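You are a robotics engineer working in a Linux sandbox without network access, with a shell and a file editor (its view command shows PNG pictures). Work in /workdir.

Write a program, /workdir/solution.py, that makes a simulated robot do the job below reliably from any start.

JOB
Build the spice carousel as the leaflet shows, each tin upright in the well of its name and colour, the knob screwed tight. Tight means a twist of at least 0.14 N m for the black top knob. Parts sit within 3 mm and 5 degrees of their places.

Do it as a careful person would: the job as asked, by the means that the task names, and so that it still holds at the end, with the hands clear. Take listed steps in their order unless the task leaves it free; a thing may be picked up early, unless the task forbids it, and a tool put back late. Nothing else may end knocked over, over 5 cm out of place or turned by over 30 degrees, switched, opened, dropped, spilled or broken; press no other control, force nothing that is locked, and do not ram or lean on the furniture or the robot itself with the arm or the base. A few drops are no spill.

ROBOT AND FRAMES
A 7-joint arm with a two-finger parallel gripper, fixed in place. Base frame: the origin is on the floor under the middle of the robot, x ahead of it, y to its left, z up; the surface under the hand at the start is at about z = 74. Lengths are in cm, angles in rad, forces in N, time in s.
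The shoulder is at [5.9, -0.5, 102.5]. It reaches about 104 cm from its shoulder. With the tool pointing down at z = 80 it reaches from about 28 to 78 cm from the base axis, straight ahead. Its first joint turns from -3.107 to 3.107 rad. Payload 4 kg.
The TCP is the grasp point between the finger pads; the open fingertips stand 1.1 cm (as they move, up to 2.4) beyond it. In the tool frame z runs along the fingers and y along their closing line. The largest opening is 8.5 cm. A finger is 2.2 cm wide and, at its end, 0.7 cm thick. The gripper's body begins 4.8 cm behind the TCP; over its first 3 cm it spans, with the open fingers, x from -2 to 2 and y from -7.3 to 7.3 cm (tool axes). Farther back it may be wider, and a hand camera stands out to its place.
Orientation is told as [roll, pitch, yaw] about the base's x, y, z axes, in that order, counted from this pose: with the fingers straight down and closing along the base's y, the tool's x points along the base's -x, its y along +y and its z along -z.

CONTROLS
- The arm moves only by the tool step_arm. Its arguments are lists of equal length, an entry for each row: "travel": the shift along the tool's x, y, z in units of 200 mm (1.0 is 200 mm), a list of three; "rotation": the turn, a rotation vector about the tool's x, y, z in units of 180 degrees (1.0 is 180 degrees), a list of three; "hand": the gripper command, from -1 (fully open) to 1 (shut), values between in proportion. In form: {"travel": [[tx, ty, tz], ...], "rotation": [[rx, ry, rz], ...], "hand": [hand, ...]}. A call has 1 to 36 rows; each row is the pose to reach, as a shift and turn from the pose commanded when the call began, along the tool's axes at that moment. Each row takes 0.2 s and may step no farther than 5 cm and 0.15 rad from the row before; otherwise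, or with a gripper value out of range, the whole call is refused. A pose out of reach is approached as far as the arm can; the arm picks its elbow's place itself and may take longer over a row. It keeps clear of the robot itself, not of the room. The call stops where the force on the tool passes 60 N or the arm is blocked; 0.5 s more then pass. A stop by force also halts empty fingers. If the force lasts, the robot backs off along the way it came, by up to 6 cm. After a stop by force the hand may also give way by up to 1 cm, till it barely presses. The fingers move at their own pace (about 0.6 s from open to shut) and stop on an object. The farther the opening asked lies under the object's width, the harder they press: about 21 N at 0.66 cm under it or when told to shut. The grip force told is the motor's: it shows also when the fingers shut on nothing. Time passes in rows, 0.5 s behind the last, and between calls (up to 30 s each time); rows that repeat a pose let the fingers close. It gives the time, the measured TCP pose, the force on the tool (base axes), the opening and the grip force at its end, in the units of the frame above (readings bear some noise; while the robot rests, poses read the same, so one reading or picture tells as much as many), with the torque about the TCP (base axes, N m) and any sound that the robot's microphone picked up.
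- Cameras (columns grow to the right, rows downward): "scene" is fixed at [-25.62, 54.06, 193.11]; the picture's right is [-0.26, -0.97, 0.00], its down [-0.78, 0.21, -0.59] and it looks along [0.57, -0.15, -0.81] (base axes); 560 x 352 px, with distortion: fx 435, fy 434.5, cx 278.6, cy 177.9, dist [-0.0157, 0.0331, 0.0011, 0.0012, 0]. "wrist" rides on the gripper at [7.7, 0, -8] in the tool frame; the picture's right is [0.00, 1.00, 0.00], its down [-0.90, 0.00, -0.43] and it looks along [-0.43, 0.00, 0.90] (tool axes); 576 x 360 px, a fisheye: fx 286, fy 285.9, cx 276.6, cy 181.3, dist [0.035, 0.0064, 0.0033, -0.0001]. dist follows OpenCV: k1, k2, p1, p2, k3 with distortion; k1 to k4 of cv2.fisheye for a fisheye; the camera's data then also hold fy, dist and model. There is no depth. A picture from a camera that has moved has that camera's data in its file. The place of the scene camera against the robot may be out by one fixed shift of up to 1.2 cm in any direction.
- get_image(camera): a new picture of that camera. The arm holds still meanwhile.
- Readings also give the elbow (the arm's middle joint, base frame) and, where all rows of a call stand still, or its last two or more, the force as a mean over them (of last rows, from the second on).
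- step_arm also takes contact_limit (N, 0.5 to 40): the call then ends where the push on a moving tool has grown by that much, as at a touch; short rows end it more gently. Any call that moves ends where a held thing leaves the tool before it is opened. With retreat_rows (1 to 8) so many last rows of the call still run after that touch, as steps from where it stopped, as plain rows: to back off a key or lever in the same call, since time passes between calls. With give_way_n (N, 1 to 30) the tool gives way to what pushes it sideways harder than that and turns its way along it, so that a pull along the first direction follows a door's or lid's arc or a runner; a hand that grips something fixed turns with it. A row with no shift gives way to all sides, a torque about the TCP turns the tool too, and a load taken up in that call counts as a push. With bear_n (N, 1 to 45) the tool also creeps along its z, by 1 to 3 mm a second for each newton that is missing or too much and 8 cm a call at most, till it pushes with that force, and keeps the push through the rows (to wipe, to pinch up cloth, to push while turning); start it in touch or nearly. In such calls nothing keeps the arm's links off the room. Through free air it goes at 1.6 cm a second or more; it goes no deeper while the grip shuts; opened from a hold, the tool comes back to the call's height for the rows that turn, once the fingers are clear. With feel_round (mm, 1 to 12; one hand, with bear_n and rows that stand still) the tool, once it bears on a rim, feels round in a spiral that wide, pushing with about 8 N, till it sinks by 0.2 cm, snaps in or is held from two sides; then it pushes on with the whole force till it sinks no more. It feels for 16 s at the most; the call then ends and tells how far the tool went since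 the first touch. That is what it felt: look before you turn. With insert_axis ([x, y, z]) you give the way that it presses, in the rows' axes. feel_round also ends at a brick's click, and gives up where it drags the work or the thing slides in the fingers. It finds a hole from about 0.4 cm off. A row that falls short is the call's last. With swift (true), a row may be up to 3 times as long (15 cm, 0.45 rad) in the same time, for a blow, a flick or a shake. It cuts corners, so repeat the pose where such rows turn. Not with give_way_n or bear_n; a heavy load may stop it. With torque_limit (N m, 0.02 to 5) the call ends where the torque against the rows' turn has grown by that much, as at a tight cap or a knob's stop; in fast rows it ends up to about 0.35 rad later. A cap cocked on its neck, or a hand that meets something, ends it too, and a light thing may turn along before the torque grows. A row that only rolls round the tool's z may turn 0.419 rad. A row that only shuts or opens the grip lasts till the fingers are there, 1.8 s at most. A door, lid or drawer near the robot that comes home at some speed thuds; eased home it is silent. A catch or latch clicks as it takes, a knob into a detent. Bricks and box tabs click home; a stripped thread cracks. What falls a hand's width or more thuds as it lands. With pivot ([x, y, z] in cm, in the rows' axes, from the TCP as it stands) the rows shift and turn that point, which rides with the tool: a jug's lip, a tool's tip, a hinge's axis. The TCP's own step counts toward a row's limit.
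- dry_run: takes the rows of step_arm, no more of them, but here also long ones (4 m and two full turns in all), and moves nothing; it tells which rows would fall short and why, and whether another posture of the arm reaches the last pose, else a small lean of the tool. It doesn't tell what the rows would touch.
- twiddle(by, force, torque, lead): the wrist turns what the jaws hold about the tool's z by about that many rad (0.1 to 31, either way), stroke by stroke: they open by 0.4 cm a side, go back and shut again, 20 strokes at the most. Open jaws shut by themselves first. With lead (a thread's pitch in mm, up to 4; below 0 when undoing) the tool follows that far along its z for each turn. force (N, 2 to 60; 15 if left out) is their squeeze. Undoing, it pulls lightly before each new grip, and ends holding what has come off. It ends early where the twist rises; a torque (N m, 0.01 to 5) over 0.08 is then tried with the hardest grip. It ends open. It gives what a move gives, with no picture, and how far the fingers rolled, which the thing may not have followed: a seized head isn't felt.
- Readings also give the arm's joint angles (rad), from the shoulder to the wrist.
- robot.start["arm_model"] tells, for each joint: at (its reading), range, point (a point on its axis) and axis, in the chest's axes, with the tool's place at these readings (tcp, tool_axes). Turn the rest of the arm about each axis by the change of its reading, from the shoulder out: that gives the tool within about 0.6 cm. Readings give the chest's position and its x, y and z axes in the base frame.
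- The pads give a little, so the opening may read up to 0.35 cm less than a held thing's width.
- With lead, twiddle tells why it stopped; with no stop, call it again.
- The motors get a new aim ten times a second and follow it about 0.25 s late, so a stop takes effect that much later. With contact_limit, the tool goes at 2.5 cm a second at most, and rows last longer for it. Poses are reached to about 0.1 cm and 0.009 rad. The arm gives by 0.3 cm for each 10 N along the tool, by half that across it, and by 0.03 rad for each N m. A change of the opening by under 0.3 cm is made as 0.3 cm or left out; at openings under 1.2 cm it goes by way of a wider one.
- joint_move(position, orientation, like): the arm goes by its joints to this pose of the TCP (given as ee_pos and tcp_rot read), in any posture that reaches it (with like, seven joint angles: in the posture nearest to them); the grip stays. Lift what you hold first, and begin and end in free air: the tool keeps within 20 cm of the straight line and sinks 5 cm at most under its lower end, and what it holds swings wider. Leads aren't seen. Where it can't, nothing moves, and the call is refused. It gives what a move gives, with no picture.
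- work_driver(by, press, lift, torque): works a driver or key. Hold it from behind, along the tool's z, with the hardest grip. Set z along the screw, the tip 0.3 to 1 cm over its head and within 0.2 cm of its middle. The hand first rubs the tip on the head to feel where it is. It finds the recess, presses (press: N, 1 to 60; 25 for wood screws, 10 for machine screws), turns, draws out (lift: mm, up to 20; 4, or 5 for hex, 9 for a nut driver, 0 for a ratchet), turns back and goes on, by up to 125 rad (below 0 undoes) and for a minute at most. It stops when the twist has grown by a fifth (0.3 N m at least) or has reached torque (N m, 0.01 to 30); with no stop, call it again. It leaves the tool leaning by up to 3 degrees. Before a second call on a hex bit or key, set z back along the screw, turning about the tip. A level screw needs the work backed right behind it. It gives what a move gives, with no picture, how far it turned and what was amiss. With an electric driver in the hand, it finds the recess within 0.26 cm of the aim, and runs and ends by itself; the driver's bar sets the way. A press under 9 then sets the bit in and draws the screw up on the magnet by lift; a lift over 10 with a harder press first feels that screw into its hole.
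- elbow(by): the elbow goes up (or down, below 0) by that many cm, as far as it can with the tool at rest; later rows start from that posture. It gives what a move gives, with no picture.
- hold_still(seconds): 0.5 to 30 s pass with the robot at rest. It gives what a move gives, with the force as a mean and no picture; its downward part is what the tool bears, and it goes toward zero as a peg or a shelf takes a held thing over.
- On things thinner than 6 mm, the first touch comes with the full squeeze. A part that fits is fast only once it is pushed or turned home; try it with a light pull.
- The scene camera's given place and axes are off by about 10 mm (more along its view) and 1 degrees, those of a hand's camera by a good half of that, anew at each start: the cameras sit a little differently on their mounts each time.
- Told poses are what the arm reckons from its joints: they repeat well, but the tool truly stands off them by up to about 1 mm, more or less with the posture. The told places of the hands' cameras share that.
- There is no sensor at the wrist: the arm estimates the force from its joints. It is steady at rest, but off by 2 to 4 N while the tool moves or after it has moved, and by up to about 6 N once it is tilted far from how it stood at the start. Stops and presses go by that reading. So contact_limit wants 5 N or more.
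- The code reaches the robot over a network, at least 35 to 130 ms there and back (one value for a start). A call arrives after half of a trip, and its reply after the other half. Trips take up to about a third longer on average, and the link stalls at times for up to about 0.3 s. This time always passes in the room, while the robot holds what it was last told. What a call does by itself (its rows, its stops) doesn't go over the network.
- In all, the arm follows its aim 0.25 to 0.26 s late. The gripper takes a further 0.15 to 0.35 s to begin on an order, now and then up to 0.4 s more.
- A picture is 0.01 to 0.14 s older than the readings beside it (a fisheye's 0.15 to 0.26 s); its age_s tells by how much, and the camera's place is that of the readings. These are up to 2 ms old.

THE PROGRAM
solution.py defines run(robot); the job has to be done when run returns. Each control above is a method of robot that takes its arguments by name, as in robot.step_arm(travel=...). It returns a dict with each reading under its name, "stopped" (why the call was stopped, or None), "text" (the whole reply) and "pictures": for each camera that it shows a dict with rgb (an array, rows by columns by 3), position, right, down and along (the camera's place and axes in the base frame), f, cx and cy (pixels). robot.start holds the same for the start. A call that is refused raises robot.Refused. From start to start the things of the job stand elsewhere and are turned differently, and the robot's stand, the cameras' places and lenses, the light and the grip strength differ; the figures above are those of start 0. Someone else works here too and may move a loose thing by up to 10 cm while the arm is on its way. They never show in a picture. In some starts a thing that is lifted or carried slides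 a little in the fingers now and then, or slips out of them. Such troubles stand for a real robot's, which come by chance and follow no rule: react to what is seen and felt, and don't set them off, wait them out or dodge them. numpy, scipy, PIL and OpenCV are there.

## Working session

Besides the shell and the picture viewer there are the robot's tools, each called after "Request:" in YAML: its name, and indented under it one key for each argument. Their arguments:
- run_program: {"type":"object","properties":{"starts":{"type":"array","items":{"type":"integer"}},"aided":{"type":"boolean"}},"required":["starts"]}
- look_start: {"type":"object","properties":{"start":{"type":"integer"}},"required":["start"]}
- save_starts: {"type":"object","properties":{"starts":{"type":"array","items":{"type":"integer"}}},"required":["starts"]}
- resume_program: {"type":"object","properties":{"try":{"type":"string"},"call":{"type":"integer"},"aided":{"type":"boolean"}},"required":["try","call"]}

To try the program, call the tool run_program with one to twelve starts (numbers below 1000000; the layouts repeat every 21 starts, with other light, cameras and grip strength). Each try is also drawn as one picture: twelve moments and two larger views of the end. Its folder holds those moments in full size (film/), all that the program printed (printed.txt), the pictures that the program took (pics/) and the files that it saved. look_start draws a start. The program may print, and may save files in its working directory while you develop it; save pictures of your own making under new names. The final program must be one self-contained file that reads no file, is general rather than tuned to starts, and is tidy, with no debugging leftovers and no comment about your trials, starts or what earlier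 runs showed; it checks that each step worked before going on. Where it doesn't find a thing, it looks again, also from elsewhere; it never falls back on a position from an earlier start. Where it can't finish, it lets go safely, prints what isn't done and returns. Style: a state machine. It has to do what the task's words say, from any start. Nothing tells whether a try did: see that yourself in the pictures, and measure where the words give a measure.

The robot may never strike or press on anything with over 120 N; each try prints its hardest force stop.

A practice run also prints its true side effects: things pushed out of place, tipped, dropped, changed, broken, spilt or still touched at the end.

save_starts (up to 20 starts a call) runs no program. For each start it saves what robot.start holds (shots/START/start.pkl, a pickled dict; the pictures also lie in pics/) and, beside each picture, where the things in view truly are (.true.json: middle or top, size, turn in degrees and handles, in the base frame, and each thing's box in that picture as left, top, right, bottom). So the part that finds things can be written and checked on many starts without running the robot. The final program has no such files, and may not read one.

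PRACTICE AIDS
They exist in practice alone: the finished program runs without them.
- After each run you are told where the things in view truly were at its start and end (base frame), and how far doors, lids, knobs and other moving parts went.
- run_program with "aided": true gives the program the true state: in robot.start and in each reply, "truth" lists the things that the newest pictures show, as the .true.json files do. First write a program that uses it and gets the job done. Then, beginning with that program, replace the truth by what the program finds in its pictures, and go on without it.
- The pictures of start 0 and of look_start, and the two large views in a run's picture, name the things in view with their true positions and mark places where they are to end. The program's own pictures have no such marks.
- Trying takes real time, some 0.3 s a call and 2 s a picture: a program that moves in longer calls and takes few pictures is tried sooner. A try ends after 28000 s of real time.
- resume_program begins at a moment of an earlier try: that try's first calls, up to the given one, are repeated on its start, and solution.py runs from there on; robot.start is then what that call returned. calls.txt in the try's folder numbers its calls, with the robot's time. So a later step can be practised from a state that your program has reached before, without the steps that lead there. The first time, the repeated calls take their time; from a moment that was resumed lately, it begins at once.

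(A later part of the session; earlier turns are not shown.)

```bash
cd /workdir && ls runs | tail -30 && python3 dev/brief.py $(ls runs | grep ^028) 2>&1 | head -150; wc -l src/*.py solution.py
```

```text
023_start3
023_start5
024_start3
024_start5
025_start5
026_start3
027_start105
027_start106
027_start107
027_start108
027_start109
027_start110
027_start111
027_start112
027_start113
027_start114
027_start115
027_start116
028_start110
028_start111
028_start117
028_start118
028_start119
028_start120
028_start121
028_start122
028_start123
028_start124
028_start125
028_start132
028_start110 ['Done in 1310 s, 567 calls, fitted 19'] ferries 1 ['caught 0.68 0.7', 'knob left 0.04']
   grasp after #115 ('mace', 0, '') 276s -> Trouble in grasp: stopped in lifting: stopped in row 7: the held thing left the tool.
   weak: #331 sight dark 131/287; #485 hold sumac [ 0.02 -0.61 -0.  ] 37 49
028_start111 ['Done in 1267 s, 600 calls, fitted 19'] ferries 2 ['caught 0.71 0.71', 'knob left 0.05']
   carry after #377 ('cardamom', 0, '') 664s -> Trouble in carry: stopped on the way: the held thing left the tool.
028_start117 ['Done in 1320 s, 543 calls, fitted 19'] ferries 0 ['caught 0.71 0.71', 'knob left 0.04']
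   confirm after #62 ('first ring', 55, '') 192s -> Trouble in confirm: the first ring has not stayed in its place.
028_start118 ['Done in 1251 s, 795 calls, fitted 17'] ferries 0 []
   carry after #189 ('turmeric', 0, '') 379s -> Trouble in carry: stopped on the way: the held thing left the tool.
   grasp after #502 ('collar', 0, '') 919s -> Trouble in grasp: stopped in lifting: stopped in row 7: the held thing left the tool.
   reach after #550 ('collar', 0, '') 972s -> Trouble in reach: the collar is not where it should be.
   grasp after #602 ('collar', 0, '') 1038s -> Trouble in grasp: the collar is not where it should be.
   reach after #648 ('collar', 0, '') 1095s -> Trouble in reach: the collar is not where it should be.
   reach after #695 ('collar', 0, '') 1149s -> Trouble in reach: the collar is not where it should be.
   reach after #742 ('collar', 0, '') 1199s -> Trouble in reach: the collar is not where it should be.
   reach after #789 ('collar', 0, '') 1245s -> Trouble in reach: the collar is not where it should be.
   withdraw after #794 ('collar', 0, '') 1250s -> Not done: collar, knob not fitted.
   weak: #100 hold caraway [ 0.06 -0.66 -0.  ] 36 49; #477 hold sumac [ 0.04 -0.44 -0.  ] 39 49; #550 sight collar 25/69; #597 sight collar 30/69; #602 sight collar 27/68; #648 sight collar 20/69; #695 sight collar 21/69; #742 sight collar 27/69; #789 sight collar 25/69
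028_start119 ['Done in 1203 s, 509 calls, fitted 19'] ferries 0 ['caught 0.73 0.73', 'knob left 0.04']
   weak: #75 hold pale 94/230; #212 hold chilli [ 0.09 -0.55  0.  ] 44 48
028_start120 ['Done in 1289 s, 647 calls, fitted 19'] ferries 2 ['caught 0.72 0.72', 'knob left 0.04']
   grasp after #71 ('pale', 50, '') 169s -> Trouble in grasp: stopped in lifting: stopped in row 5: the held thing left the tool.
   grasp after #537 ('collar', 0, '') 905s -> Trouble in grasp: stopped in lifting: stopped in row 6: the held thing left the tool.
028_start121 ['Done in 1353 s, 569 calls, fitted 19'] ferries 0 ['caught 0.71 0.72', 'knob left 0.04']
   thread after #82 ('pale', 50, '') 218s -> Trouble in thread: the pale did not come to rest on its seat.
   carry after #253 ('sleeve', 30, '') 552s -> Trouble in carry: stopped on the way: the held thing left the tool.
   weak: #518 carousel 81/194; #527 carousel 89/195
028_start122 ['Done in 1346 s, 628 calls, fitted 19'] ferries 1 ['caught 0.71 0.71', 'knob left 0.04']
   reach after #134 ('nutmeg', 0, '') 301s -> Trouble in reach: the nutmeg is not where it should be.
   carry after #407 ('garlic', 0, '') 734s -> Trouble in carry: stopped on the way: the held thing left the tool.
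028_start123 ['Done in 1295 s, 529 calls, fitted 19'] ferries 1 ['caught 0.68 0.68', 'knob left 0.04']
   weak: #439 carousel 85/185; #461 carousel 88/193; #470 sight collar 31/70; #470 carousel 89/199
028_start124 ['Done in 1259 s, 537 calls, fitted 19'] ferries 2 ['caught 0.79 0.71', 'knob left 0.04']
028_start125 ['Done in 1157 s, 500 calls, fitted 19'] ferries 0 ['caught 0.71 0.71', 'knob left 0.05']
   weak: #338 sight nigella 23/49
028_start132 ['Done in 1317 s, 647 calls, fitted 19'] ferries 2 ['caught 0.73 0.73', 'knob left 0.05']
   grasp after #162 ('fennel', 0, '') 327s -> Trouble in grasp: stopped in lifting: stopped in row 6: the held thing left the tool.
   grasp after #359 ('mustard', 0, '') 624s -> Trouble in grasp: stopped in lifting: stopped in row 6: the held thing left the tool.
   weak: #221 hold fennel [ 0.01 -0.57 -0.  ] 42 49; #321 hold second ring 30/83
   132 src/a_base.py
   146 src/b_arm.py
   274 src/c_pic.py
   249 src/d_find.py
   328 src/e_bench.py
   273 src/f_plan.py
   399 src/g_job.py
  1882 solution.py
  3683 total
```

```bash
cd /workdir && cat src/a_base.py src/b_arm.py
```

```text
"""Builds the spice carousel in the leaflet's order. Lengths are in cm, angles in rad."""
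from collections import Counter
from copy import copy
from dataclasses import dataclass, field, replace
from itertools import product

import cv2
import numpy as np
from scipy import ndimage
from scipy.optimize import least_squares, linear_sum_assignment, minimize
from scipy.spatial.transform import Rotation

# ---------------------------------------------------------------- the kit

TABLE = 74.0
UP = np.array([0.0, 0.0, 1.0])
FOOT_RADIUS, FOOT_TOP = 7.9, TABLE + 2.5
POST_RADIUS, POST_TOP, BORE_RADIUS = 0.5, TABLE + 20.6, 0.56
PLATE_RADIUS, PLATE_HEIGHT = 8.69, 1.65
WELL_CIRCLE, WELL_RADIUS, WELL_FLOOR = 5.8, 2.03, 0.5
LEAFLET_SIZE = np.array([42.4, 15.0, 26.5])     # its width, and how far it leans back and rises
THREAD_PITCH, THREAD_LENGTH = 0.15, 0.9
TIGHT = 0.3     # N m: well over the 0.14 asked for, since the wrist only estimates the twist

# Which part of a circle shows as a clean edge from above.
NEAR_SIDE, FAR_SIDE, ALL_ROUND = 1, -1, 0


@dataclass(frozen=True)
class Shape:
    radius: float       # of the cylinder that the fingers take
    height: float
    tips: float         # height of the fingertips over the part's base in a grasp
    contact: float      # height of the middle of the contact
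    face: tuple         # the radii between which its top shows its colour
    edges: tuple        # radius, height and side of each circular edge; the first outlines the top


def tube(radius, height):
    return ((radius, height - 0.02, FAR_SIDE), (radius, 0.02, NEAR_SIDE),
            (BORE_RADIUS, height, ALL_ROUND))


SHAPES = {
    "tin": Shape(2.0, 5.5, 3.4, 4.8, (1.0, 1.6), ((1.97, 5.42, FAR_SIDE), (1.96, 0.08, NEAR_SIDE))),
    "ring": Shape(2.0, 1.0, 0.15, 0.7, (0.9, 1.6), tube(1.99, 1.0)),
    "sleeve": Shape(1.2, 5.7, 3.3, 4.7, (0.75, 1.05), tube(1.2, 5.7)),
    "knob": Shape(1.7, 3.2, 1.5, 2.5, (0.2, 1.1), ((1.68, 2.77, ALL_ROUND), (1.29, 3.2, ALL_ROUND))),
    "collar": Shape(1.2, 2.0, 0.4, 1.4, (0.7, 1.05), tube(1.2, 2.0)),
    "turntable": Shape(1.25, 3.6, 1.85, 2.9, (0.75, 1.05), ((PLATE_RADIUS, PLATE_HEIGHT, FAR_SIDE),)),
}

# The parts that can fall over, as heights and radii.
PROFILES = {
    "tin": ((0, 2.0), (5.5, 2.0)), "sleeve": ((0, 1.2), (5.7, 1.2)), "collar": ((0, 1.2), (2.0, 1.2)),
    "knob": ((0, 1.0), (1.3, 1.0), (1.7, 1.7), (2.77, 1.7), (3.2, 1.29)),
}

# The wells of each turntable, clockwise as seen from above.
WELLS = {
    "pale": ("caraway", "mace", "nutmeg", "fennel", "turmeric", "chilli"),
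    "dark": ("mustard", "nigella", "garlic", "cardamom", "ginger", "sumac"),
}

TINS = WELLS["pale"] + WELLS["dark"]

# What goes on the post, from the foot up, and the leaflet's order of work.
STACK = {"first ring": "ring", "pale": "turntable", "sleeve": "sleeve", "second ring": "ring",
         "dark": "turntable", "collar": "collar", "knob": "knob"}
KINDS = {**STACK, **dict.fromkeys(TINS, "tin")}
SEATS = dict(zip(STACK, np.cumsum([FOOT_TOP] + [SHAPES[k].height for k in STACK.values()])))
SEATS["knob"] = POST_TOP - THREAD_LENGTH
STEPS = (("first ring",), ("pale",), WELLS["pale"], ("sleeve",), ("second ring",),
         ("dark",), WELLS["dark"], ("collar",), ("knob",))

# The tint of each part's top against that of the bench round it.
TINTS = {
    "caraway": (-0.64, 0.85, -0.29), "mace": (0.35, -0.47, -0.16), "nutmeg": (0.08, 0.06, -0.36),
    "fennel": (-0.8, -0.19, -0.38), "turmeric": (-0.07, -0.86, 0.05), "chilli": (0.87, 0.25, -0.45),
    "mustard": (-0.23, 0.36, 0.07), "nigella": (-0.2, 0.34, -0.8), "garlic": (-0.21, 0.32, 0.48),
    "cardamom": (-1.05, 0.36, -0.23), "ginger": (0.18, 0.45, 0.29), "sumac": (0.13, 1.0, -0.21),
    "first ring": (-0.21, 0.32, 0.48), "second ring": (-0.21, 0.32, 0.48),
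    "sleeve": (-0.2, 0.3, -0.12), "collar": (0.02, -0.5, -0.52), "knob": (-0.21, 0.35, -0.88),
}


class Trouble(Exception):
    """A step did not go as planned; the state machine decides what to try next."""


def wrap(angle):
    return (angle + np.pi) % (2 * np.pi) - np.pi


def heading(angle):
    angle = np.asarray(angle, float)
    return np.stack([np.cos(angle), np.sin(angle), np.zeros_like(angle)], -1)


def bearing(vector):
    return np.arctan2(vector[1], vector[0])


def apart(a, b):
    return float(np.hypot(a[0] - b[0], a[1] - b[1]))


def at_height(point, z):
    return np.array([point[0], point[1], z], float)


def about_z(angle):
    c, s = np.cos(angle), np.sin(angle)
    return np.array([[c, -s, 0], [s, c, 0], [0, 0, 1.0]])


def about_y(angle):
    c, s = np.cos(angle), np.sin(angle)
    return np.array([[c, 0, s], [0, 1.0, 0], [-s, 0, c]])


def off_segment(points, start, end):
    span = end - start
    share = np.clip((points - start) @ span / (span @ span + 1e-9), 0, 1)
    return np.linalg.norm(points - start - share[:, None] * span, axis=1)


def turn_between(a, b):
    """Rotation vector, in the axes of a, that takes a to b."""
    return Rotation.from_matrix(a.T @ b).as_rotvec()


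# ---------------------------------------------------------------- the arm

AT_REST = np.diag([-1.0, 1.0, -1.0])
FULL_OPENING = 8.5
PAD_HALF_WIDTH = 1.1
CAMERA_PLACE = np.array([7.7, 0.0, -8.0])
CAMERA_TILT = np.radians(25.5)
LEFTMOST = 1.6      # the first joint turns no farther, because of the mast on the robot's stand


def hand_axes(yaw, lean):
    """Tool axes with level jaws. The camera's side faces yaw; with lean over 0 it is on top."""
    return about_z(yaw) @ about_y(-lean) @ np.diag([1.0, -1.0, -1.0])


def fingertip(opening):
    """How far the fingertips stand beyond the TCP; the fingers swing on parallel links."""
    return np.sqrt(5.7 ** 2 - (opening / 2 - 0.5) ** 2) - 3.2


class Arm:
    """Readings, kinematics and plain moves."""

    def __init__(self, robot):
        self.robot = robot
        self.command = -1.0
        self.note(robot.start)
        model = robot.start["arm_model"]
        joints = np.array(model["point"]) + robot.start["chest position"]
        tcp = np.array(model["tcp"]) + robot.start["chest position"]
        self.shoulder = at_height(joints[0], joints[1, 2])
        self.upper_arm = np.linalg.norm(joints[3] - joints[1])
        self.forearm = np.linalg.norm(joints[5] - joints[3])
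        self.hand_length = np.linalg.norm(tcp - joints[5])
        self.limits = np.array(model["range"]) + [0.15, -0.15]
        self.limits[0, 1] = LEFTMOST

    @property
    def position(self):
        return np.array(self.reading["ee_pos"], float)

    @property
    def axes(self):
        return Rotation.from_euler("xyz", self.reading["tcp_rot"]).as_matrix() @ AT_REST

    @property
    def opening(self):
        return self.reading["finger_gap"]

    @property
    def joints(self):
        return np.array(self.reading["joint angles"], float)

    def azimuth(self, point):
        return bearing(np.asarray(point)[:2] - self.shoulder[:2])

    def posture(self, position, axes, side=1):
        """Joint angles with the elbow upright and the wrist bent to a side; None near a limit."""
        a, b = self.upper_arm, self.forearm
        wrist = position - self.hand_length * axes[:, 2] - self.shoulder
        span = np.linalg.norm(wrist)
        bend = (span ** 2 - a * a - b * b) / (2 * a * b)
        if not -1 < bend < np.cos(0.3):
            return None
        q1, q4 = bearing(wrist), np.arccos(bend)
        q2 = np.arccos(wrist[2] / span) - np.arctan2(b * np.sin(q4), a + b * bend)
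        rest = (about_z(q1) @ about_y(q2 + q4)).T @ axes @ np.diag([-1.0, -1.0, 1.0])
        q5, q6 = -bearing(rest[:2, 2]), np.arccos(np.clip(rest[2, 2], -1, 1))
        q7 = -np.arctan2(rest[2, 1], -rest[2, 0])
        if side < 0:
            q5, q6, q7 = wrap(q5 + np.pi), -q6, wrap(q7 + np.pi)
        q = np.array([q1, q2, 0.0, q4, q5, q6, q7])
        within = np.all(q > self.limits[:, 0]) and np.all(q < self.limits[:, 1])
        return q if within and abs(q6) > 0.25 else None

    def pose_at(self, q):
        """TCP, tool axes and elbow at the given joint angles."""
        axes = about_z(q[0]) @ about_y(q[1])
        elbow = self.shoulder + self.upper_arm * axes[:, 2]
        axes = axes @ about_z(-q[2]) @ about_y(q[3])
        wrist = elbow + self.forearm * axes[:, 2]
        axes = axes @ about_z(-q[4]) @ about_y(q[5]) @ about_z(np.pi - q[6])
        return wrist + self.hand_length * axes[:, 2], axes, elbow

    def note(self, reading, aim=None):
        """Takes in a reply and tells why it stopped. Rows count from the pose last commanded."""
        self.reading = reading
        reached = (aim and np.linalg.norm(aim[0] - self.position) < 0.16
                   and np.linalg.norm(turn_between(aim[1], self.axes)) < 0.013)
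        self.aim = aim if reached else (self.position, self.axes)
        return reading["stopped"]

    def follow(self, poses, **options):
        """Runs through the poses as rows; tells whether the arm was stopped on the way."""
        origin, axes = self.aim
        return self.note(self.robot.step_arm(
            travel=[(axes.T @ (p - origin) / 20).tolist() for p, _ in poses],
            rotation=[(turn_between(axes, a) / np.pi).tolist() for _, a in poses],
            hand=[self.command] * len(poses), **options), poses[-1])

    def glide(self, position, axes=None, step=3.0, **options):
        """A straight move; tells whether the arm was stopped on the way."""
        origin, start = self.aim
        turn = np.zeros(3) if axes is None else turn_between(start, axes)
        rows = max(np.linalg.norm(position - origin) / step, np.linalg.norm(turn) / 0.12, 1)
        rows = min(int(np.ceil(rows)), 35)
        shares = list(np.arange(1, rows + 1) / rows) + [1.0]
        return self.follow([(origin + (position - origin) * share,
                             start @ Rotation.from_rotvec(turn * share).as_matrix())
                            for share in shares], **options)

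    def rise(self, height, step=1.5, **options):
        return self.glide(self.aim[0] + height * UP, step=step, **options)

    def swing(self, q, pose=None, start=None):
        """A move by the joints; tells whether it was stopped. The robot would choose its own way
        where this one bends far, so such a move goes in halves, as does one that is refused."""
        start = self.joints if start is None else start
        position, axes = pose or self.pose_at(q)[:2]
        angles = Rotation.from_matrix(axes @ AT_REST.T).as_euler("xyz")
        path = np.array([self.pose_at(via)[0] for via in np.linspace(start, q, 9)])
        sag = min(path[0, 2], path[-1, 2]) - path[:, 2].min()
        if off_segment(path, path[0], path[-1]).max() < 12 and sag < 3:
            try:
                return self.note(self.robot.joint_move(
                    position=position.tolist(), orientation=angles.tolist(), like=q.tolist()),
                    (position, axes))
            except self.robot.Refused:
                if np.abs(q - start).max() < 0.3:
                    return self.glide(position, axes, contact_limit=10)
        middle = (start + q) / 2
        return self.swing(middle, None, start) or self.swing(q, pose, middle)

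    def set_opening(self, opening):
        self.command = float(np.clip(1 - 2 * opening / FULL_OPENING, -1, 1))
        self.follow([self.aim] * 2)

    def feel_for_hole(self):
        """Bears down lightly and feels round until what the hand holds sinks in."""
        self.follow([self.aim] * 3, bear_n=8, feel_round=5, insert_axis=(-self.axes[2]).tolist())

    def roll(self, angle, **options):
        """Turns the hand about its own axis; over 0 is the way that tightens a screw."""
        position, axes = self.aim
        return self.glide(position, axes @ about_z(angle), **options)
```

```bash
cd /workdir && cat src/c_pic.py
```

```text
# ---------------------------------------------------------------- pictures


def hand_boxes(opening):
    """The hand as boxes in tool axes, mirrored in y: lower and upper corners."""
    inner, tip = opening / 2, fingertip(opening)
    return np.array([
        [[-1.1, inner, tip - 3.8], [1.1, inner + 0.75, tip]],               # pad
        [[-0.8, inner, tip - 3.8], [0.8, inner + 1.3, tip - 0.8]],          # finger
        [[-1.9, max(inner - 1, 1.2), -4.8], [1.9, inner + 1.5, tip - 3.8]],  # inner link
        [[-1.4, inner, -6.0], [1.4, inner + 3.4, tip - 4.5]],               # outer link, in steps
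        [[-1.4, inner, -6.0], [1.4, 4.8 + 0.6 * inner, -4.2]],
        [[-1.4, 0, -9.0], [1.4, 6.2 + 0.22 * inner, -5.8]],
        [[-2.0, 0, -10.3], [2.0, 4.2, -4.8]],                               # palm
        [[-3.0, 0, -10.3], [3.0, 3.3, -8.3]],
        [[-5.3, 0, -12.2], [-2.9, 1.6, -8.3]],                              # block on the back
        [[3.5, 0, -13.0], [7.0, 0.9, -10.0]],                               # bracket
        [[6.3, 0, -11.8], [9.4, 1.3, -8.3]],                                # camera
        [[3.0, 0, -18.0], [7.7, 4.8, -13.7]],                               # housing on the wrist
    ])


class Picture:
    """A picture of the wrist camera. mount corrects the camera's told place and axes."""

    def __init__(self, data, mount):
        self.rgb = cv2.GaussianBlur(data["rgb"].astype(np.float32), (0, 0), 0.6)
        self.focal = np.array([data["f"], data["fy"]])
        self.middle = np.array([data["cx"], data["cy"]])
        self.distortion = np.array(data["dist"], float)
        self.told_place = np.array(data["position"], float)
        self.told_axes = Rotation.from_matrix(
            np.array([data["right"], data["down"], data["along"]]).T).as_matrix()
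        self.remount(mount)
        rows, columns = np.indices(self.rgb.shape[:2])
        in_lens = np.hypot(columns - self.middle[0], rows - self.middle[1]) < 315
        self.veil = np.where(in_lens, 0, np.inf).astype(np.float32)    # what lies lower is hidden

    def remount(self, mount):
        self.place = self.told_place + self.told_axes @ mount[:3]
        self.axes = self.told_axes @ Rotation.from_rotvec(mount[3:]).as_matrix()

    def hide(self, points):
        """Leaves out of account what lies behind a convex body, but not its own top."""
        hull = cv2.convexHull(self.pixels(points).astype(np.int32))
        shadow = cv2.fillConvexPoly(np.zeros_like(self.veil), hull, points[:, 2].max() - 0.6)
        self.veil = np.maximum(self.veil, shadow)

    def without(self, bodies):
        """A copy in which these bodies hide what is behind them as well."""
        other = copy(self)
        for points in bodies:
            other.hide(points)
        return other

    def hide_fingers(self, opening):
        s, c = np.sin(CAMERA_TILT), np.cos(CAMERA_TILT)
        tool = self.told_axes @ np.array([[0, -c, -s], [1, 0, 0], [0, -s, c]]).T
        tcp = self.told_place - tool @ CAMERA_PLACE
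        shares = np.indices((4, 4, 4)).reshape(3, -1).T / 3
        for low, high in hand_boxes(opening)[:7]:
            for side in (1, -1):
                points = (low - 0.1 + (high - low + 0.2) * shares) * [1, side, 1]
                self.hide(tcp + points @ tool.T)

    def pixels(self, points):
        local = (points - self.place) @ self.axes
        off_axis = np.hypot(local[..., 0], local[..., 1]) + 1e-9
        angle = np.arctan2(off_axis, local[..., 2])
        bent = angle * np.polyval(np.append(self.distortion[::-1], 1), np.minimum(angle, 1.6) ** 2)
        return local[..., :2] * (bent / off_axis)[..., None] * self.focal + self.middle

    def sample(self, pixels, heights):
        """The colours at a 2-D array of pixels, and whether what is so high is in sight there."""
        pixels = pixels.astype(np.float32)
        rgb = cv2.remap(self.rgb, pixels, None, cv2.INTER_CUBIC, borderMode=cv2.BORDER_REPLICATE)
        veil = cv2.remap(self.veil, pixels, None, cv2.INTER_NEAREST, borderValue=np.inf)
        return np.maximum(rgb, 0), heights > veil

    def colours(self, points):
        return self.sample(self.pixels(points), points[..., 2])

    def contrast(self, points):
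        """How much the colour changes (up to 1) across the outline of a convex body, summed over
        what shows of it; and the length of that, in pixels."""
        corners = cv2.convexHull(self.pixels(points).astype(np.float32))[:, 0]
        sides = np.roll(corners, -1, axis=0) - corners
        lengths = np.hypot(*sides.T)
        line = corners + np.linspace(0.05, 0.95, 10)[:, None, None] * sides
        across = sides[:, ::-1] * [1, -1] / lengths[:, None]
        (inner, seen), (outer, _) = (self.sample(line + side * across, points[:, 2].mean())
                                     for side in (-1, 1))
        change = np.linalg.norm(np.log((inner + 25) / (outer + 25)), axis=2)
        return np.sum(change / (change + 0.1) * seen * lengths) / 10, np.sum(seen * lengths) / 10

    def pixel_size(self, point):
        """What a pixel spans at a point; close by, the chamfers of the parts set the limit instead."""
        return max(np.linalg.norm(point - self.place) / self.focal[0], 0.06)

    def edge_rays(self, circle, span):
        """Rays, in the camera's axes, through the strongest edge within span of a circle.
        Also gives the number of places at which an edge was due."""
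        turns = np.linspace(0, 2 * np.pi, int(24 + 12 * circle.radius), endpoint=False)
        outward, sight = heading(turns) @ circle.axes.T, self.place - circle.centre
        over = sight @ circle.axes[:, 2]
        outward = outward[circle.side * (outward @ sight - circle.radius) / over > -0.02]
        if len(outward) < 4:
            return np.zeros((0, 3)), 0
        step = self.pixel_size(circle.centre) / 2
        count = int(span / step) + 3
        radii = circle.radius + step * np.arange(-count, count + 1)
        rgb, seen = self.colours(circle.centre + outward[:, None] * radii[None, :, None])
        slope = np.linalg.norm(rgb[:, 2:] - rgb[:, :-2], axis=2)
        peak = slope[:, 1:-1].argmax(1) + 1
        before, top, after = (slope[np.arange(len(peak)), peak + k] for k in (-1, 0, 1))
        found = seen.all(1) & (top > 5) & (top > before) & (top > after)
        shift = 0.5 * (after - before) / np.maximum(2 * top - before - after, 1e-6)
        points = circle.centre + outward * (radii[peak + 1] + shift * step)[:, None]
        return (points[found] - self.place) @ self.axes, int(seen.all(1).sum())

    def misses(self, rays, circle):
        """By how many pixels the rays pass outside the circle."""
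        rays, eye = rays @ self.axes.T @ circle.axes, (self.place - circle.centre) @ circle.axes
        off = eye[:2] - rays[:, :2] * (eye[2] / rays[:, 2:])
        return (np.hypot(*off.T) - circle.radius) / self.pixel_size(circle.centre)


@dataclass
class Circle:
    centre: np.ndarray
    radius: float
    side: int
    axes: np.ndarray = field(default_factory=lambda: np.eye(3))


def well_centres(x, y, spin, z):
    return np.array([x, y, z]) + WELL_CIRCLE * heading(spin - np.arange(6) * np.pi / 3)


def foot_outline(pose):
    return [Circle(at_height(pose, FOOT_TOP), FOOT_RADIUS, FAR_SIDE)]


def part_outline(kind, base, axes=np.eye(3)):
    """The edges of a part. A turntable's first well lies along the first of the axes."""
    def circle(radius, height, side, offset=np.zeros(3)):
        return Circle(base + axes @ (offset + height * UP), radius, side, axes)

    wells = well_centres(0, 0, 0, 0) if kind == "turntable" else ()
    return ([circle(*edge) for edge in SHAPES[kind].edges]
            + [circle(WELL_RADIUS, PLATE_HEIGHT, NEAR_SIDE, well) for well in wells]
            + [circle(WELL_RADIUS - 0.06, WELL_FLOOR, FAR_SIDE, well) for well in wells])


def turntable_outline(pose, base=TABLE):
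    return part_outline("turntable", at_height(pose, base), about_z(pose[2]))


@dataclass
class Fit:
    pose: np.ndarray
    agreeing: int       # edges found on the outline
    due: int            # edges that should have shown

    @property
    def share(self):
        return self.agreeing / max(self.due, 15)


def fit_outline(pictures, outline, start, spans=(0.35, 0.15), firmness=1.0):
    """Moves outline(pose) onto the edges in the pictures; firmness holds it to the start."""
    fit = Fit(np.array(start, float), 0, 0)
    for span in spans:
        edges = [(picture, k, *picture.edge_rays(circle, span))
                 for picture in pictures for k, circle in enumerate(outline(fit.pose))]
        due = sum(edge[3] for edge in edges)
        if sum(len(edge[2]) for edge in edges) < 8:
            return Fit(np.array(start, float), 0, due)

        def misses(trial):
            circles = outline(trial)
            return np.concatenate([(trial - start) * firmness] + [
                picture.misses(rays, circles[k]) for picture, k, rays, _ in edges if len(rays)])

        best = least_squares(misses, fit.pose, loss="cauchy", f_scale=0.6, max_nfev=25)
        fit = Fit(best.x, int(np.sum(np.abs(best.fun[len(start):]) < 1)), due)
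    return fit


def best_fit(pictures, outline, starts, **options):
    """The best fit from several starts; the first of them is given a slight lead."""
    fits = [fit_outline(pictures, outline, np.array(start, float), **options) for start in starts]
    return max(fits, key=lambda fit: fit.share + 0.06 * (fit is fits[0]))


def descend(cost, start, steps):
    """The values near a start at which a cost is least, and that cost."""
    simplex = np.vstack([np.zeros(len(steps)), np.diag(steps)]) + start
    best = minimize(cost, start, method="Nelder-Mead",
                    options={"initial_simplex": simplex, "xatol": 0.02, "fatol": 0.01})
    return best.x, best.fun


def starts_round(pose, slack):
    """A pose of x, y and a turn, and four others beside it."""
    return [pose, *(pose + slack * heading(np.arange(4) * np.pi / 2))]


def steepness(picture, point):
    sight = picture.place - point
    return sight[..., 2] / np.linalg.norm(sight, axis=-1)


def steepest(pictures, point, count):
    return sorted(pictures, key=lambda picture: -steepness(picture, point))[:count]


class Plan:
    """A level grid round a point, onto which pictures are laid."""

    def __init__(self, centre, half, pitch):
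        self.pitch = pitch
        ticks = pitch * np.arange(-int(half / pitch), int(half / pitch) + 1)
        self.xy = np.stack(np.meshgrid(centre[0] + ticks, centre[1] + ticks, indexing="ij"), -1)

    def at(self, z):
        return np.dstack([self.xy, np.full(self.xy.shape[:2], z)])

    def lay(self, picture, z):
        return picture.colours(self.at(z))

    def grain(self, pictures, z):
        """The edges at a height, as cosine and sine of twice their direction, each up to 1.
        It is a mean over the pictures, in which steep views count most."""
        total, weights = np.zeros((2, *self.xy.shape[:2]), np.float32), 1e-5
        for picture in pictures:
            rgb, seen = self.lay(picture, z)
            rgb = cv2.GaussianBlur(np.log(rgb + 25), (0, 0), 0.8)
            dx, dy = np.gradient(rgb, axis=(0, 1))
            energy = (dx * dx + dy * dy).sum(2) + 0.025 ** 2
            weight = seen * steepness(picture, self.at(z)) ** 12
            total += weight / energy * [(dy * dy - dx * dx).sum(2), -2 * (dx * dy).sum(2)]
            weights += weight
        return total / weights

    def likeness(self, grain, corners):
        """For each cell: how well the edges follow a closed line with these corners round it."""
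        sides = np.roll(corners, -1, axis=0) - corners
        lengths, twice = np.hypot(*sides.T), 2 * bearing(sides.T)
        points = corners + np.linspace(0, 1, 50)[:, None, None] * sides
        size = int(np.abs(corners).max() / self.pitch) + 3
        ticks = self.pitch * (np.arange(-size, size + 2) - 0.5)
        score = 0
        for image, wave in zip(grain, (np.cos(twice), np.sin(twice))):
            weights = np.tile(wave * lengths / lengths.sum() / 50, 50)
            kernel = np.histogram2d(*points.reshape(-1, 2).T, ticks, weights=weights)[0]
            score += cv2.filter2D(image, -1, cv2.GaussianBlur(kernel, (0, 0), 0.65),
                                  borderType=cv2.BORDER_CONSTANT)
        return score

    def roundness(self, pictures, z, radius):
        circle = radius * heading(np.linspace(0, 2 * np.pi, 72, endpoint=False))[:, :2]
        return self.likeness(self.grain(pictures, z), circle)

    def cell(self, xy):
        return tuple(np.round((xy - self.xy[0, 0]) / self.pitch).astype(int))

    def peaks(self, score, least, spacing):
        """Local maxima of a score, the best first, as (xy, score)."""
        highest = ndimage.maximum_filter(score, 2 * int(spacing / self.pitch) + 1)
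        cells = np.argwhere((score == highest) & (score > least))
        return sorted(((self.xy[i, j], float(score[i, j])) for i, j in cells), key=lambda p: -p[1])
```

```bash
cd /workdir && cat src/d_find.py
```

```text
# ---------------------------------------------------------------- finding things


def patch(picture, centre, inner, outer):
    """The median colour of a level ring-shaped patch, or None if much of it is hidden."""
    outward = heading(np.linspace(0, 2 * np.pi, 24, endpoint=False))
    rgb, seen = picture.colours(centre + outward * np.linspace(inner, outer, 4)[:, None, None])
    return np.median(rgb[seen], axis=0) if seen.mean() > 0.6 else None


def tint(rgb):
    """Red and blue against green, and brightness, all as logarithms."""
    red, green, blue = np.moveaxis(np.log(rgb + 12), -1, 0)
    return np.stack([red - green, blue - green, (red + green + blue) / 3], -1)


def find_foot(picture, near, within):
    """The middle of the marble foot: the roundest pale grey disc of its size."""
    plan = Plan(near, within + 10, 0.2)
    for xy, _ in plan.peaks(plan.roundness([picture], FOOT_TOP, FOOT_RADIUS), 0.6, 4):
        colour = patch(picture, at_height(xy, FOOT_TOP), 2, 7)
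        if colour is not None and colour.min() > 0.62 * colour.max() and colour.max() > 70:
            return xy if apart(xy, near) < within else None
    return None


def find_well_patterns(picture, near, within, base=TABLE, filled=False):
    """Poses, the best first, at which six wells and a rim show. The spin is open to 60 degrees."""
    plan = Plan(near, within + 10, 0.15)
    heights = (1.2, WELL_FLOOR + SHAPES["tin"].height) if filled else (1.2,)
    wells = np.max([plan.roundness([picture], base + z, WELL_RADIUS) for z in heights], axis=0)
    wells = ndimage.maximum_filter(wells, 2)
    rim = plan.roundness([picture], base + PLATE_HEIGHT, PLATE_RADIUS)
    spins = np.radians(np.arange(0, 60, 2))
    scores = np.array([sum(np.roll(wells, -np.round(step[:2] / plan.pitch).astype(int), (0, 1))
                           for step in well_centres(0, 0, spin, 0)) for spin in spins])
    best = spins[scores.argmax(0)]
    return [np.append(xy, best[plan.cell(xy)])
            for xy, _ in plan.peaks((scores.max(0) + 2 * rim) / 8, 0.3, 8) if apart(xy, near) < within]


def calibrate(pictures, foot, turntables):
    """The camera's mount, the foot's place, four corrections of radii and the turntables' poses,
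    from views of different yaw; also by how many pixels these miss the edges."""
    def outlines(values):
        circles = foot_outline(values[6:8])
        for pose in values[12:].reshape(-1, 3):
            circles += turntable_outline(pose)
        for k, circle in enumerate(circles):
            circle.radius += values[8 if k == 0 else 9 if circle.radius > 8 else
                                    10 if circle.side == NEAR_SIDE else 11]
        return circles

    def remount(values):
        for picture in pictures:
            picture.remount(values[:6])
        return values[:6] / [1, 1, 1, 0.02, 0.02, 0.02]

    values = np.concatenate([np.zeros(6), foot, np.zeros(4), *turntables])
    landmarks = []
    for picture in pictures:
        picture.remount(values[:6])
        sightings = [(6, FOOT_TOP, find_foot(picture, foot, 4))]
        for k, pose in enumerate(turntables):
            sightings += [(12 + 3 * k, TABLE + PLATE_HEIGHT, found)
                          for found in find_well_patterns(picture, pose, 4)[:1]]
        landmarks += [(picture, k, z, picture.pixels(at_height(xy, z)))
                      for k, z, xy in sightings if xy is not None]

    def landmark_misses(trial):
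        prior = remount(trial)
        return np.concatenate([prior, (trial - values)[6:] * 0.01] + [
            picture.pixels(at_height(trial[k:], z)) - pixel for picture, k, z, pixel in landmarks])

    values = least_squares(landmark_misses, values, loss="soft_l1").x
    for span in (0.45, 0.25, 0.15):
        remount(values)
        edges = [(picture, k, picture.edge_rays(circle, span)[0])
                 for picture in pictures for k, circle in enumerate(outlines(values))]

        def edge_misses(trial):
            prior, circles = remount(trial), outlines(trial)
            return np.concatenate([prior, trial[8:12] * 20] + [
                picture.misses(rays, circles[k]) for picture, k, rays in edges if len(rays)])

        fit = least_squares(edge_misses, values, loss="cauchy", f_scale=0.6, x_scale="jac",
                            max_nfev=12)
        values = fit.x
    remount(values)
    return values, np.median(np.abs(fit.fun))


def bench_tint(picture, xy, inner=3.5, outer=9.0):
    """The tint of the wood round a place, or None if too little of it shows."""
    outward = heading(np.linspace(0, 2 * np.pi, 32, endpoint=False))
    rgb, seen = picture.colours(at_height(xy, TABLE)
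                                + outward * np.linspace(inner, outer, 8)[:, None, None])
    tints = tint(rgb[seen])
    wood = tints[(np.abs(tints[:, 0] - 0.33) < 0.28) & (np.abs(tints[:, 1] + 0.5) < 0.4)]
    return np.median(wood, axis=0) if len(wood) > 20 else None


def face_tint(pictures, centre, face, bench=(3.5, 9.0)):
    """The tint of a level face against the bench, from the steep view with the least glare."""
    seen = []
    for picture in steepest(pictures, centre, 6):
        colour, wood = patch(picture, centre, *face), bench_tint(picture, centre, *bench)
        if colour is not None and wood is not None and (not seen or steepness(picture, centre) > 0.85):
            seen.append((colour.sum(), tint(colour) - wood))
    return min(seen[:3], key=lambda view: view[0])[1] if seen else np.full(3, 9.0)


def tint_gap(seen, name, brightness=0.6):
    return float(np.linalg.norm((seen - TINTS[name]) * [1, 1, brightness]))


def well_gaps(pictures, pose, name, base=TABLE):
    """How ill the wells' colours suit this turntable, with each of them taken for its first.
    A well shows its colour on its floor or on the lid of its tin."""
    tints = [[face_tint(pictures, centre + z * UP, (0.6, 1.3), (9, 16)) for z in (0, 5.5)]
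             for centre in well_centres(*pose, base + WELL_FLOOR)]
    gaps = np.array([[min(1, *(tint_gap(seen, spice, 0.2) for seen in well)) for spice in WELLS[name]]
                     for well in tints])
    return np.array([np.trace(np.roll(gaps, -first, axis=0)) / 6 for first in range(6)])


def match_wells(pictures, pose, name, base=TABLE):
    """How ill the colours suit this turntable at best, and its spin counted to its first well."""
    gaps = well_gaps(pictures, pose, name, base)
    return gaps.min(), wrap(pose[2] - gaps.argmin() * np.pi / 3)


def round_edges(pictures, centre, radius, within):
    """Places round a point, at its height, where the views agree on a circle: (xy, roundness)."""
    plan = Plan(centre, within + radius + 1, 0.125)
    peaks = plan.peaks(plan.roundness(pictures, centre[2], radius), 0.35, 1.5)
    return [peak for peak in peaks if apart(peak[0], centre) < within]


def lying_shapes(pictures, kind, centre, within):
    """Places round a point, at its height, where the views agree on the outline of a part that
    lies on its side: (xy, likeness, the direction from its base to its top)."""
    half = np.array(PROFILES[kind]) - [SHAPES[kind].height / 2, 0]
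    corners = np.vstack([half, half[::-1] * [1, -1]])
    plan = Plan(centre, within + 4, 0.2)
    grain = plan.grain(pictures, centre[2])
    angles = np.radians(np.arange(0, 360, 6))
    scores = np.array([plan.likeness(grain, corners @ about_z(a)[:2, :2].T) for a in angles])
    best = angles[scores.argmax(0)]
    return [(xy, score, best[plan.cell(xy)]) for xy, score in plan.peaks(scores.max(0), 0.28, 1.5)
            if apart(xy, centre) < within]


def flank(picture, part, heights):
    """The tints on the side of a part that faces the camera, by height and round it."""
    axis = part.axes[:, 2]
    facing = np.cross(axis, np.cross(picture.place - part.middle, axis))
    outward = Rotation.from_rotvec(np.outer(np.linspace(-0.9, 0.9, 9), axis)).apply(facing)
    return tint(picture.colours(part.place + np.reshape(heights, (-1, 1, 1)) * axis
                                + part.shape.radius * outward / np.linalg.norm(facing))[0])


def resemblance(pictures, part):
    """How well the pictures show a fallen part just so: its outline and what tells its ends apart."""
    outward = heading(np.linspace(0, 2 * np.pi, 24, endpoint=False))
    points = part.place + np.vstack([z * UP + r * outward for z, r in PROFILES[part.kind]]) @ part.axes.T
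    contrast, length = np.sum([picture.contrast(points) for picture in pictures], axis=0)
    marks = []
    for picture in pictures:
        if part.kind == "tin":      # the seam of the lid is narrow, and the lower third is plain
            levels = np.median(flank(picture, part, (4.05, 4.42, 4.8, 0.6, 1.0, 1.4)), axis=1)
            seam, plain = np.linalg.norm(np.diff(levels.reshape(2, 3, 3), 2, axis=1), axis=(1, 2))
            marks.append((seam - plain) / (seam + plain + 0.2))
        elif part.kind == "collar":     # its sheen runs along it
            shade = flank(picture, part, (0.4, 1.0, 1.6))[..., 2]
            along, around = shade.std(0).mean(), shade.std(1).mean()
            marks.append((around - along) / (around + along + 0.05))
    return contrast / max(length, 100) + (0.2 * (np.mean(marks) - 0.5) if marks else 0)


def lettered(pictures, lid):
    """Whether the top of a tin shows its name, as its lid does and its bottom does not."""
    plan = Plan(lid, 1.0, 0.1)
    views = [plan.lay(picture, lid[2]) for picture in steepest(pictures, lid, 3)]
    ranges = [np.ptp(tint(rgb), axis=(0, 1)).max() for rgb, seen in views if seen.all()]
    print("  lettered", np.round(ranges, 2))  # DEV
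    return max(ranges, default=1) > 0.15


def bare_wood(pictures, plan, foot):
    """For each cell of a plan: in what share of the steep views it has the colour of the bench."""
    total, weights = np.zeros(plan.xy.shape[:2], np.float32), 1e-3
    for picture in pictures:
        rgb, seen = plan.lay(picture, TABLE)
        wood = bench_tint(picture, foot, 9, 25)
        if wood is not None:
            weight = seen * steepness(picture, plan.at(TABLE)) ** 6
            total += weight * (np.linalg.norm((tint(rgb) - wood)[..., :2], axis=2) < 0.18)
            weights += weight
    return total / weights


def leaflet_face(pose, across, rise):
    """Points on the leaflet. Across runs from -0.5 to 0.5 along its lower edge, rise from 0 to 1."""
    shares = np.stack(np.broadcast_arrays(across, rise, rise), -1)
    return at_height(pose, TABLE) + shares * LEAFLET_SIZE @ about_z(pose[2]).T


def find_leaflet(pictures, foot, along):
    """The middle and direction of the leaflet's lower edge, with wood before it and none behind."""
    plan = Plan(foot, 70, 0.5)
    wood = bare_wood(pictures, plan, foot)
    offsets = Plan((0, 0), LEAFLET_SIZE[0] / 2 + 6, plan.pitch).xy
    best, pose = 0.3, None
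    for angle in along + np.radians(np.arange(-40, 41, 2)):
        u, v = np.moveaxis(offsets @ about_z(angle)[:2, :2], -1, 0)
        beside = np.abs(u) - LEAFLET_SIZE[0] / 2
        behind, before = np.abs(v - 1.5) < 1.2, np.abs(v + 1.5) < 1.2
        sheet, front, ends = behind & (beside < 0), before & (beside < 0), behind & (np.abs(beside - 3) < 2)
        kernel = 0.7 * front / front.sum() + 0.3 * ends / ends.sum() - sheet / sheet.sum()
        score = cv2.filter2D(wood, -1, kernel, borderType=cv2.BORDER_CONSTANT)
        u, v = np.moveaxis((plan.xy - foot[:2]) @ about_z(angle)[:2, :2], -1, 0)
        score[(np.abs(u) > 30) | (v < 8) | (v > 50)] = 0
        cell = np.unravel_index(score.argmax(), score.shape)
        if score[cell] > best:
            best, pose = score[cell], np.append(plan.xy[cell], angle)
    print("  leaflet", best, pose)  # DEV
    return pose


def fit_leaflet(pictures, start):
    """Moves the leaflet's lower edge and its sides onto the change from paper to wood."""
    line = np.linspace(0.02, 0.98, 40)
    band = np.linspace(0.1, 1.0, 6)[:, None] / LEAFLET_SIZE[0]

    def rim(pose, out):
        front = leaflet_face(pose, line - 0.5, -np.minimum(out, 0))
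        front -= np.maximum(out, 0)[..., None] * LEAFLET_SIZE[0] * heading(pose[2] + np.pi / 2)
        return np.hstack([front, *(leaflet_face(pose, side * (0.5 + out), 0.3 * line[::2]) for side in (1, -1))])

    def mismatch(pose):
        points, total = np.vstack([rim(pose, band), rim(pose, -band)]), 0.0
        for picture in pictures:
            rgb, seen = picture.colours(points)
            warmth = np.clip(tint(rgb) @ [1, -1, 0], 0, 0.8) * seen.all(0) * steepness(picture, points[0]) ** 4
            total += warmth[6:].sum() - warmth[:6].sum()
        return total

    return descend(mismatch, start, (0.4, 0.4, 0.02))[0]
```

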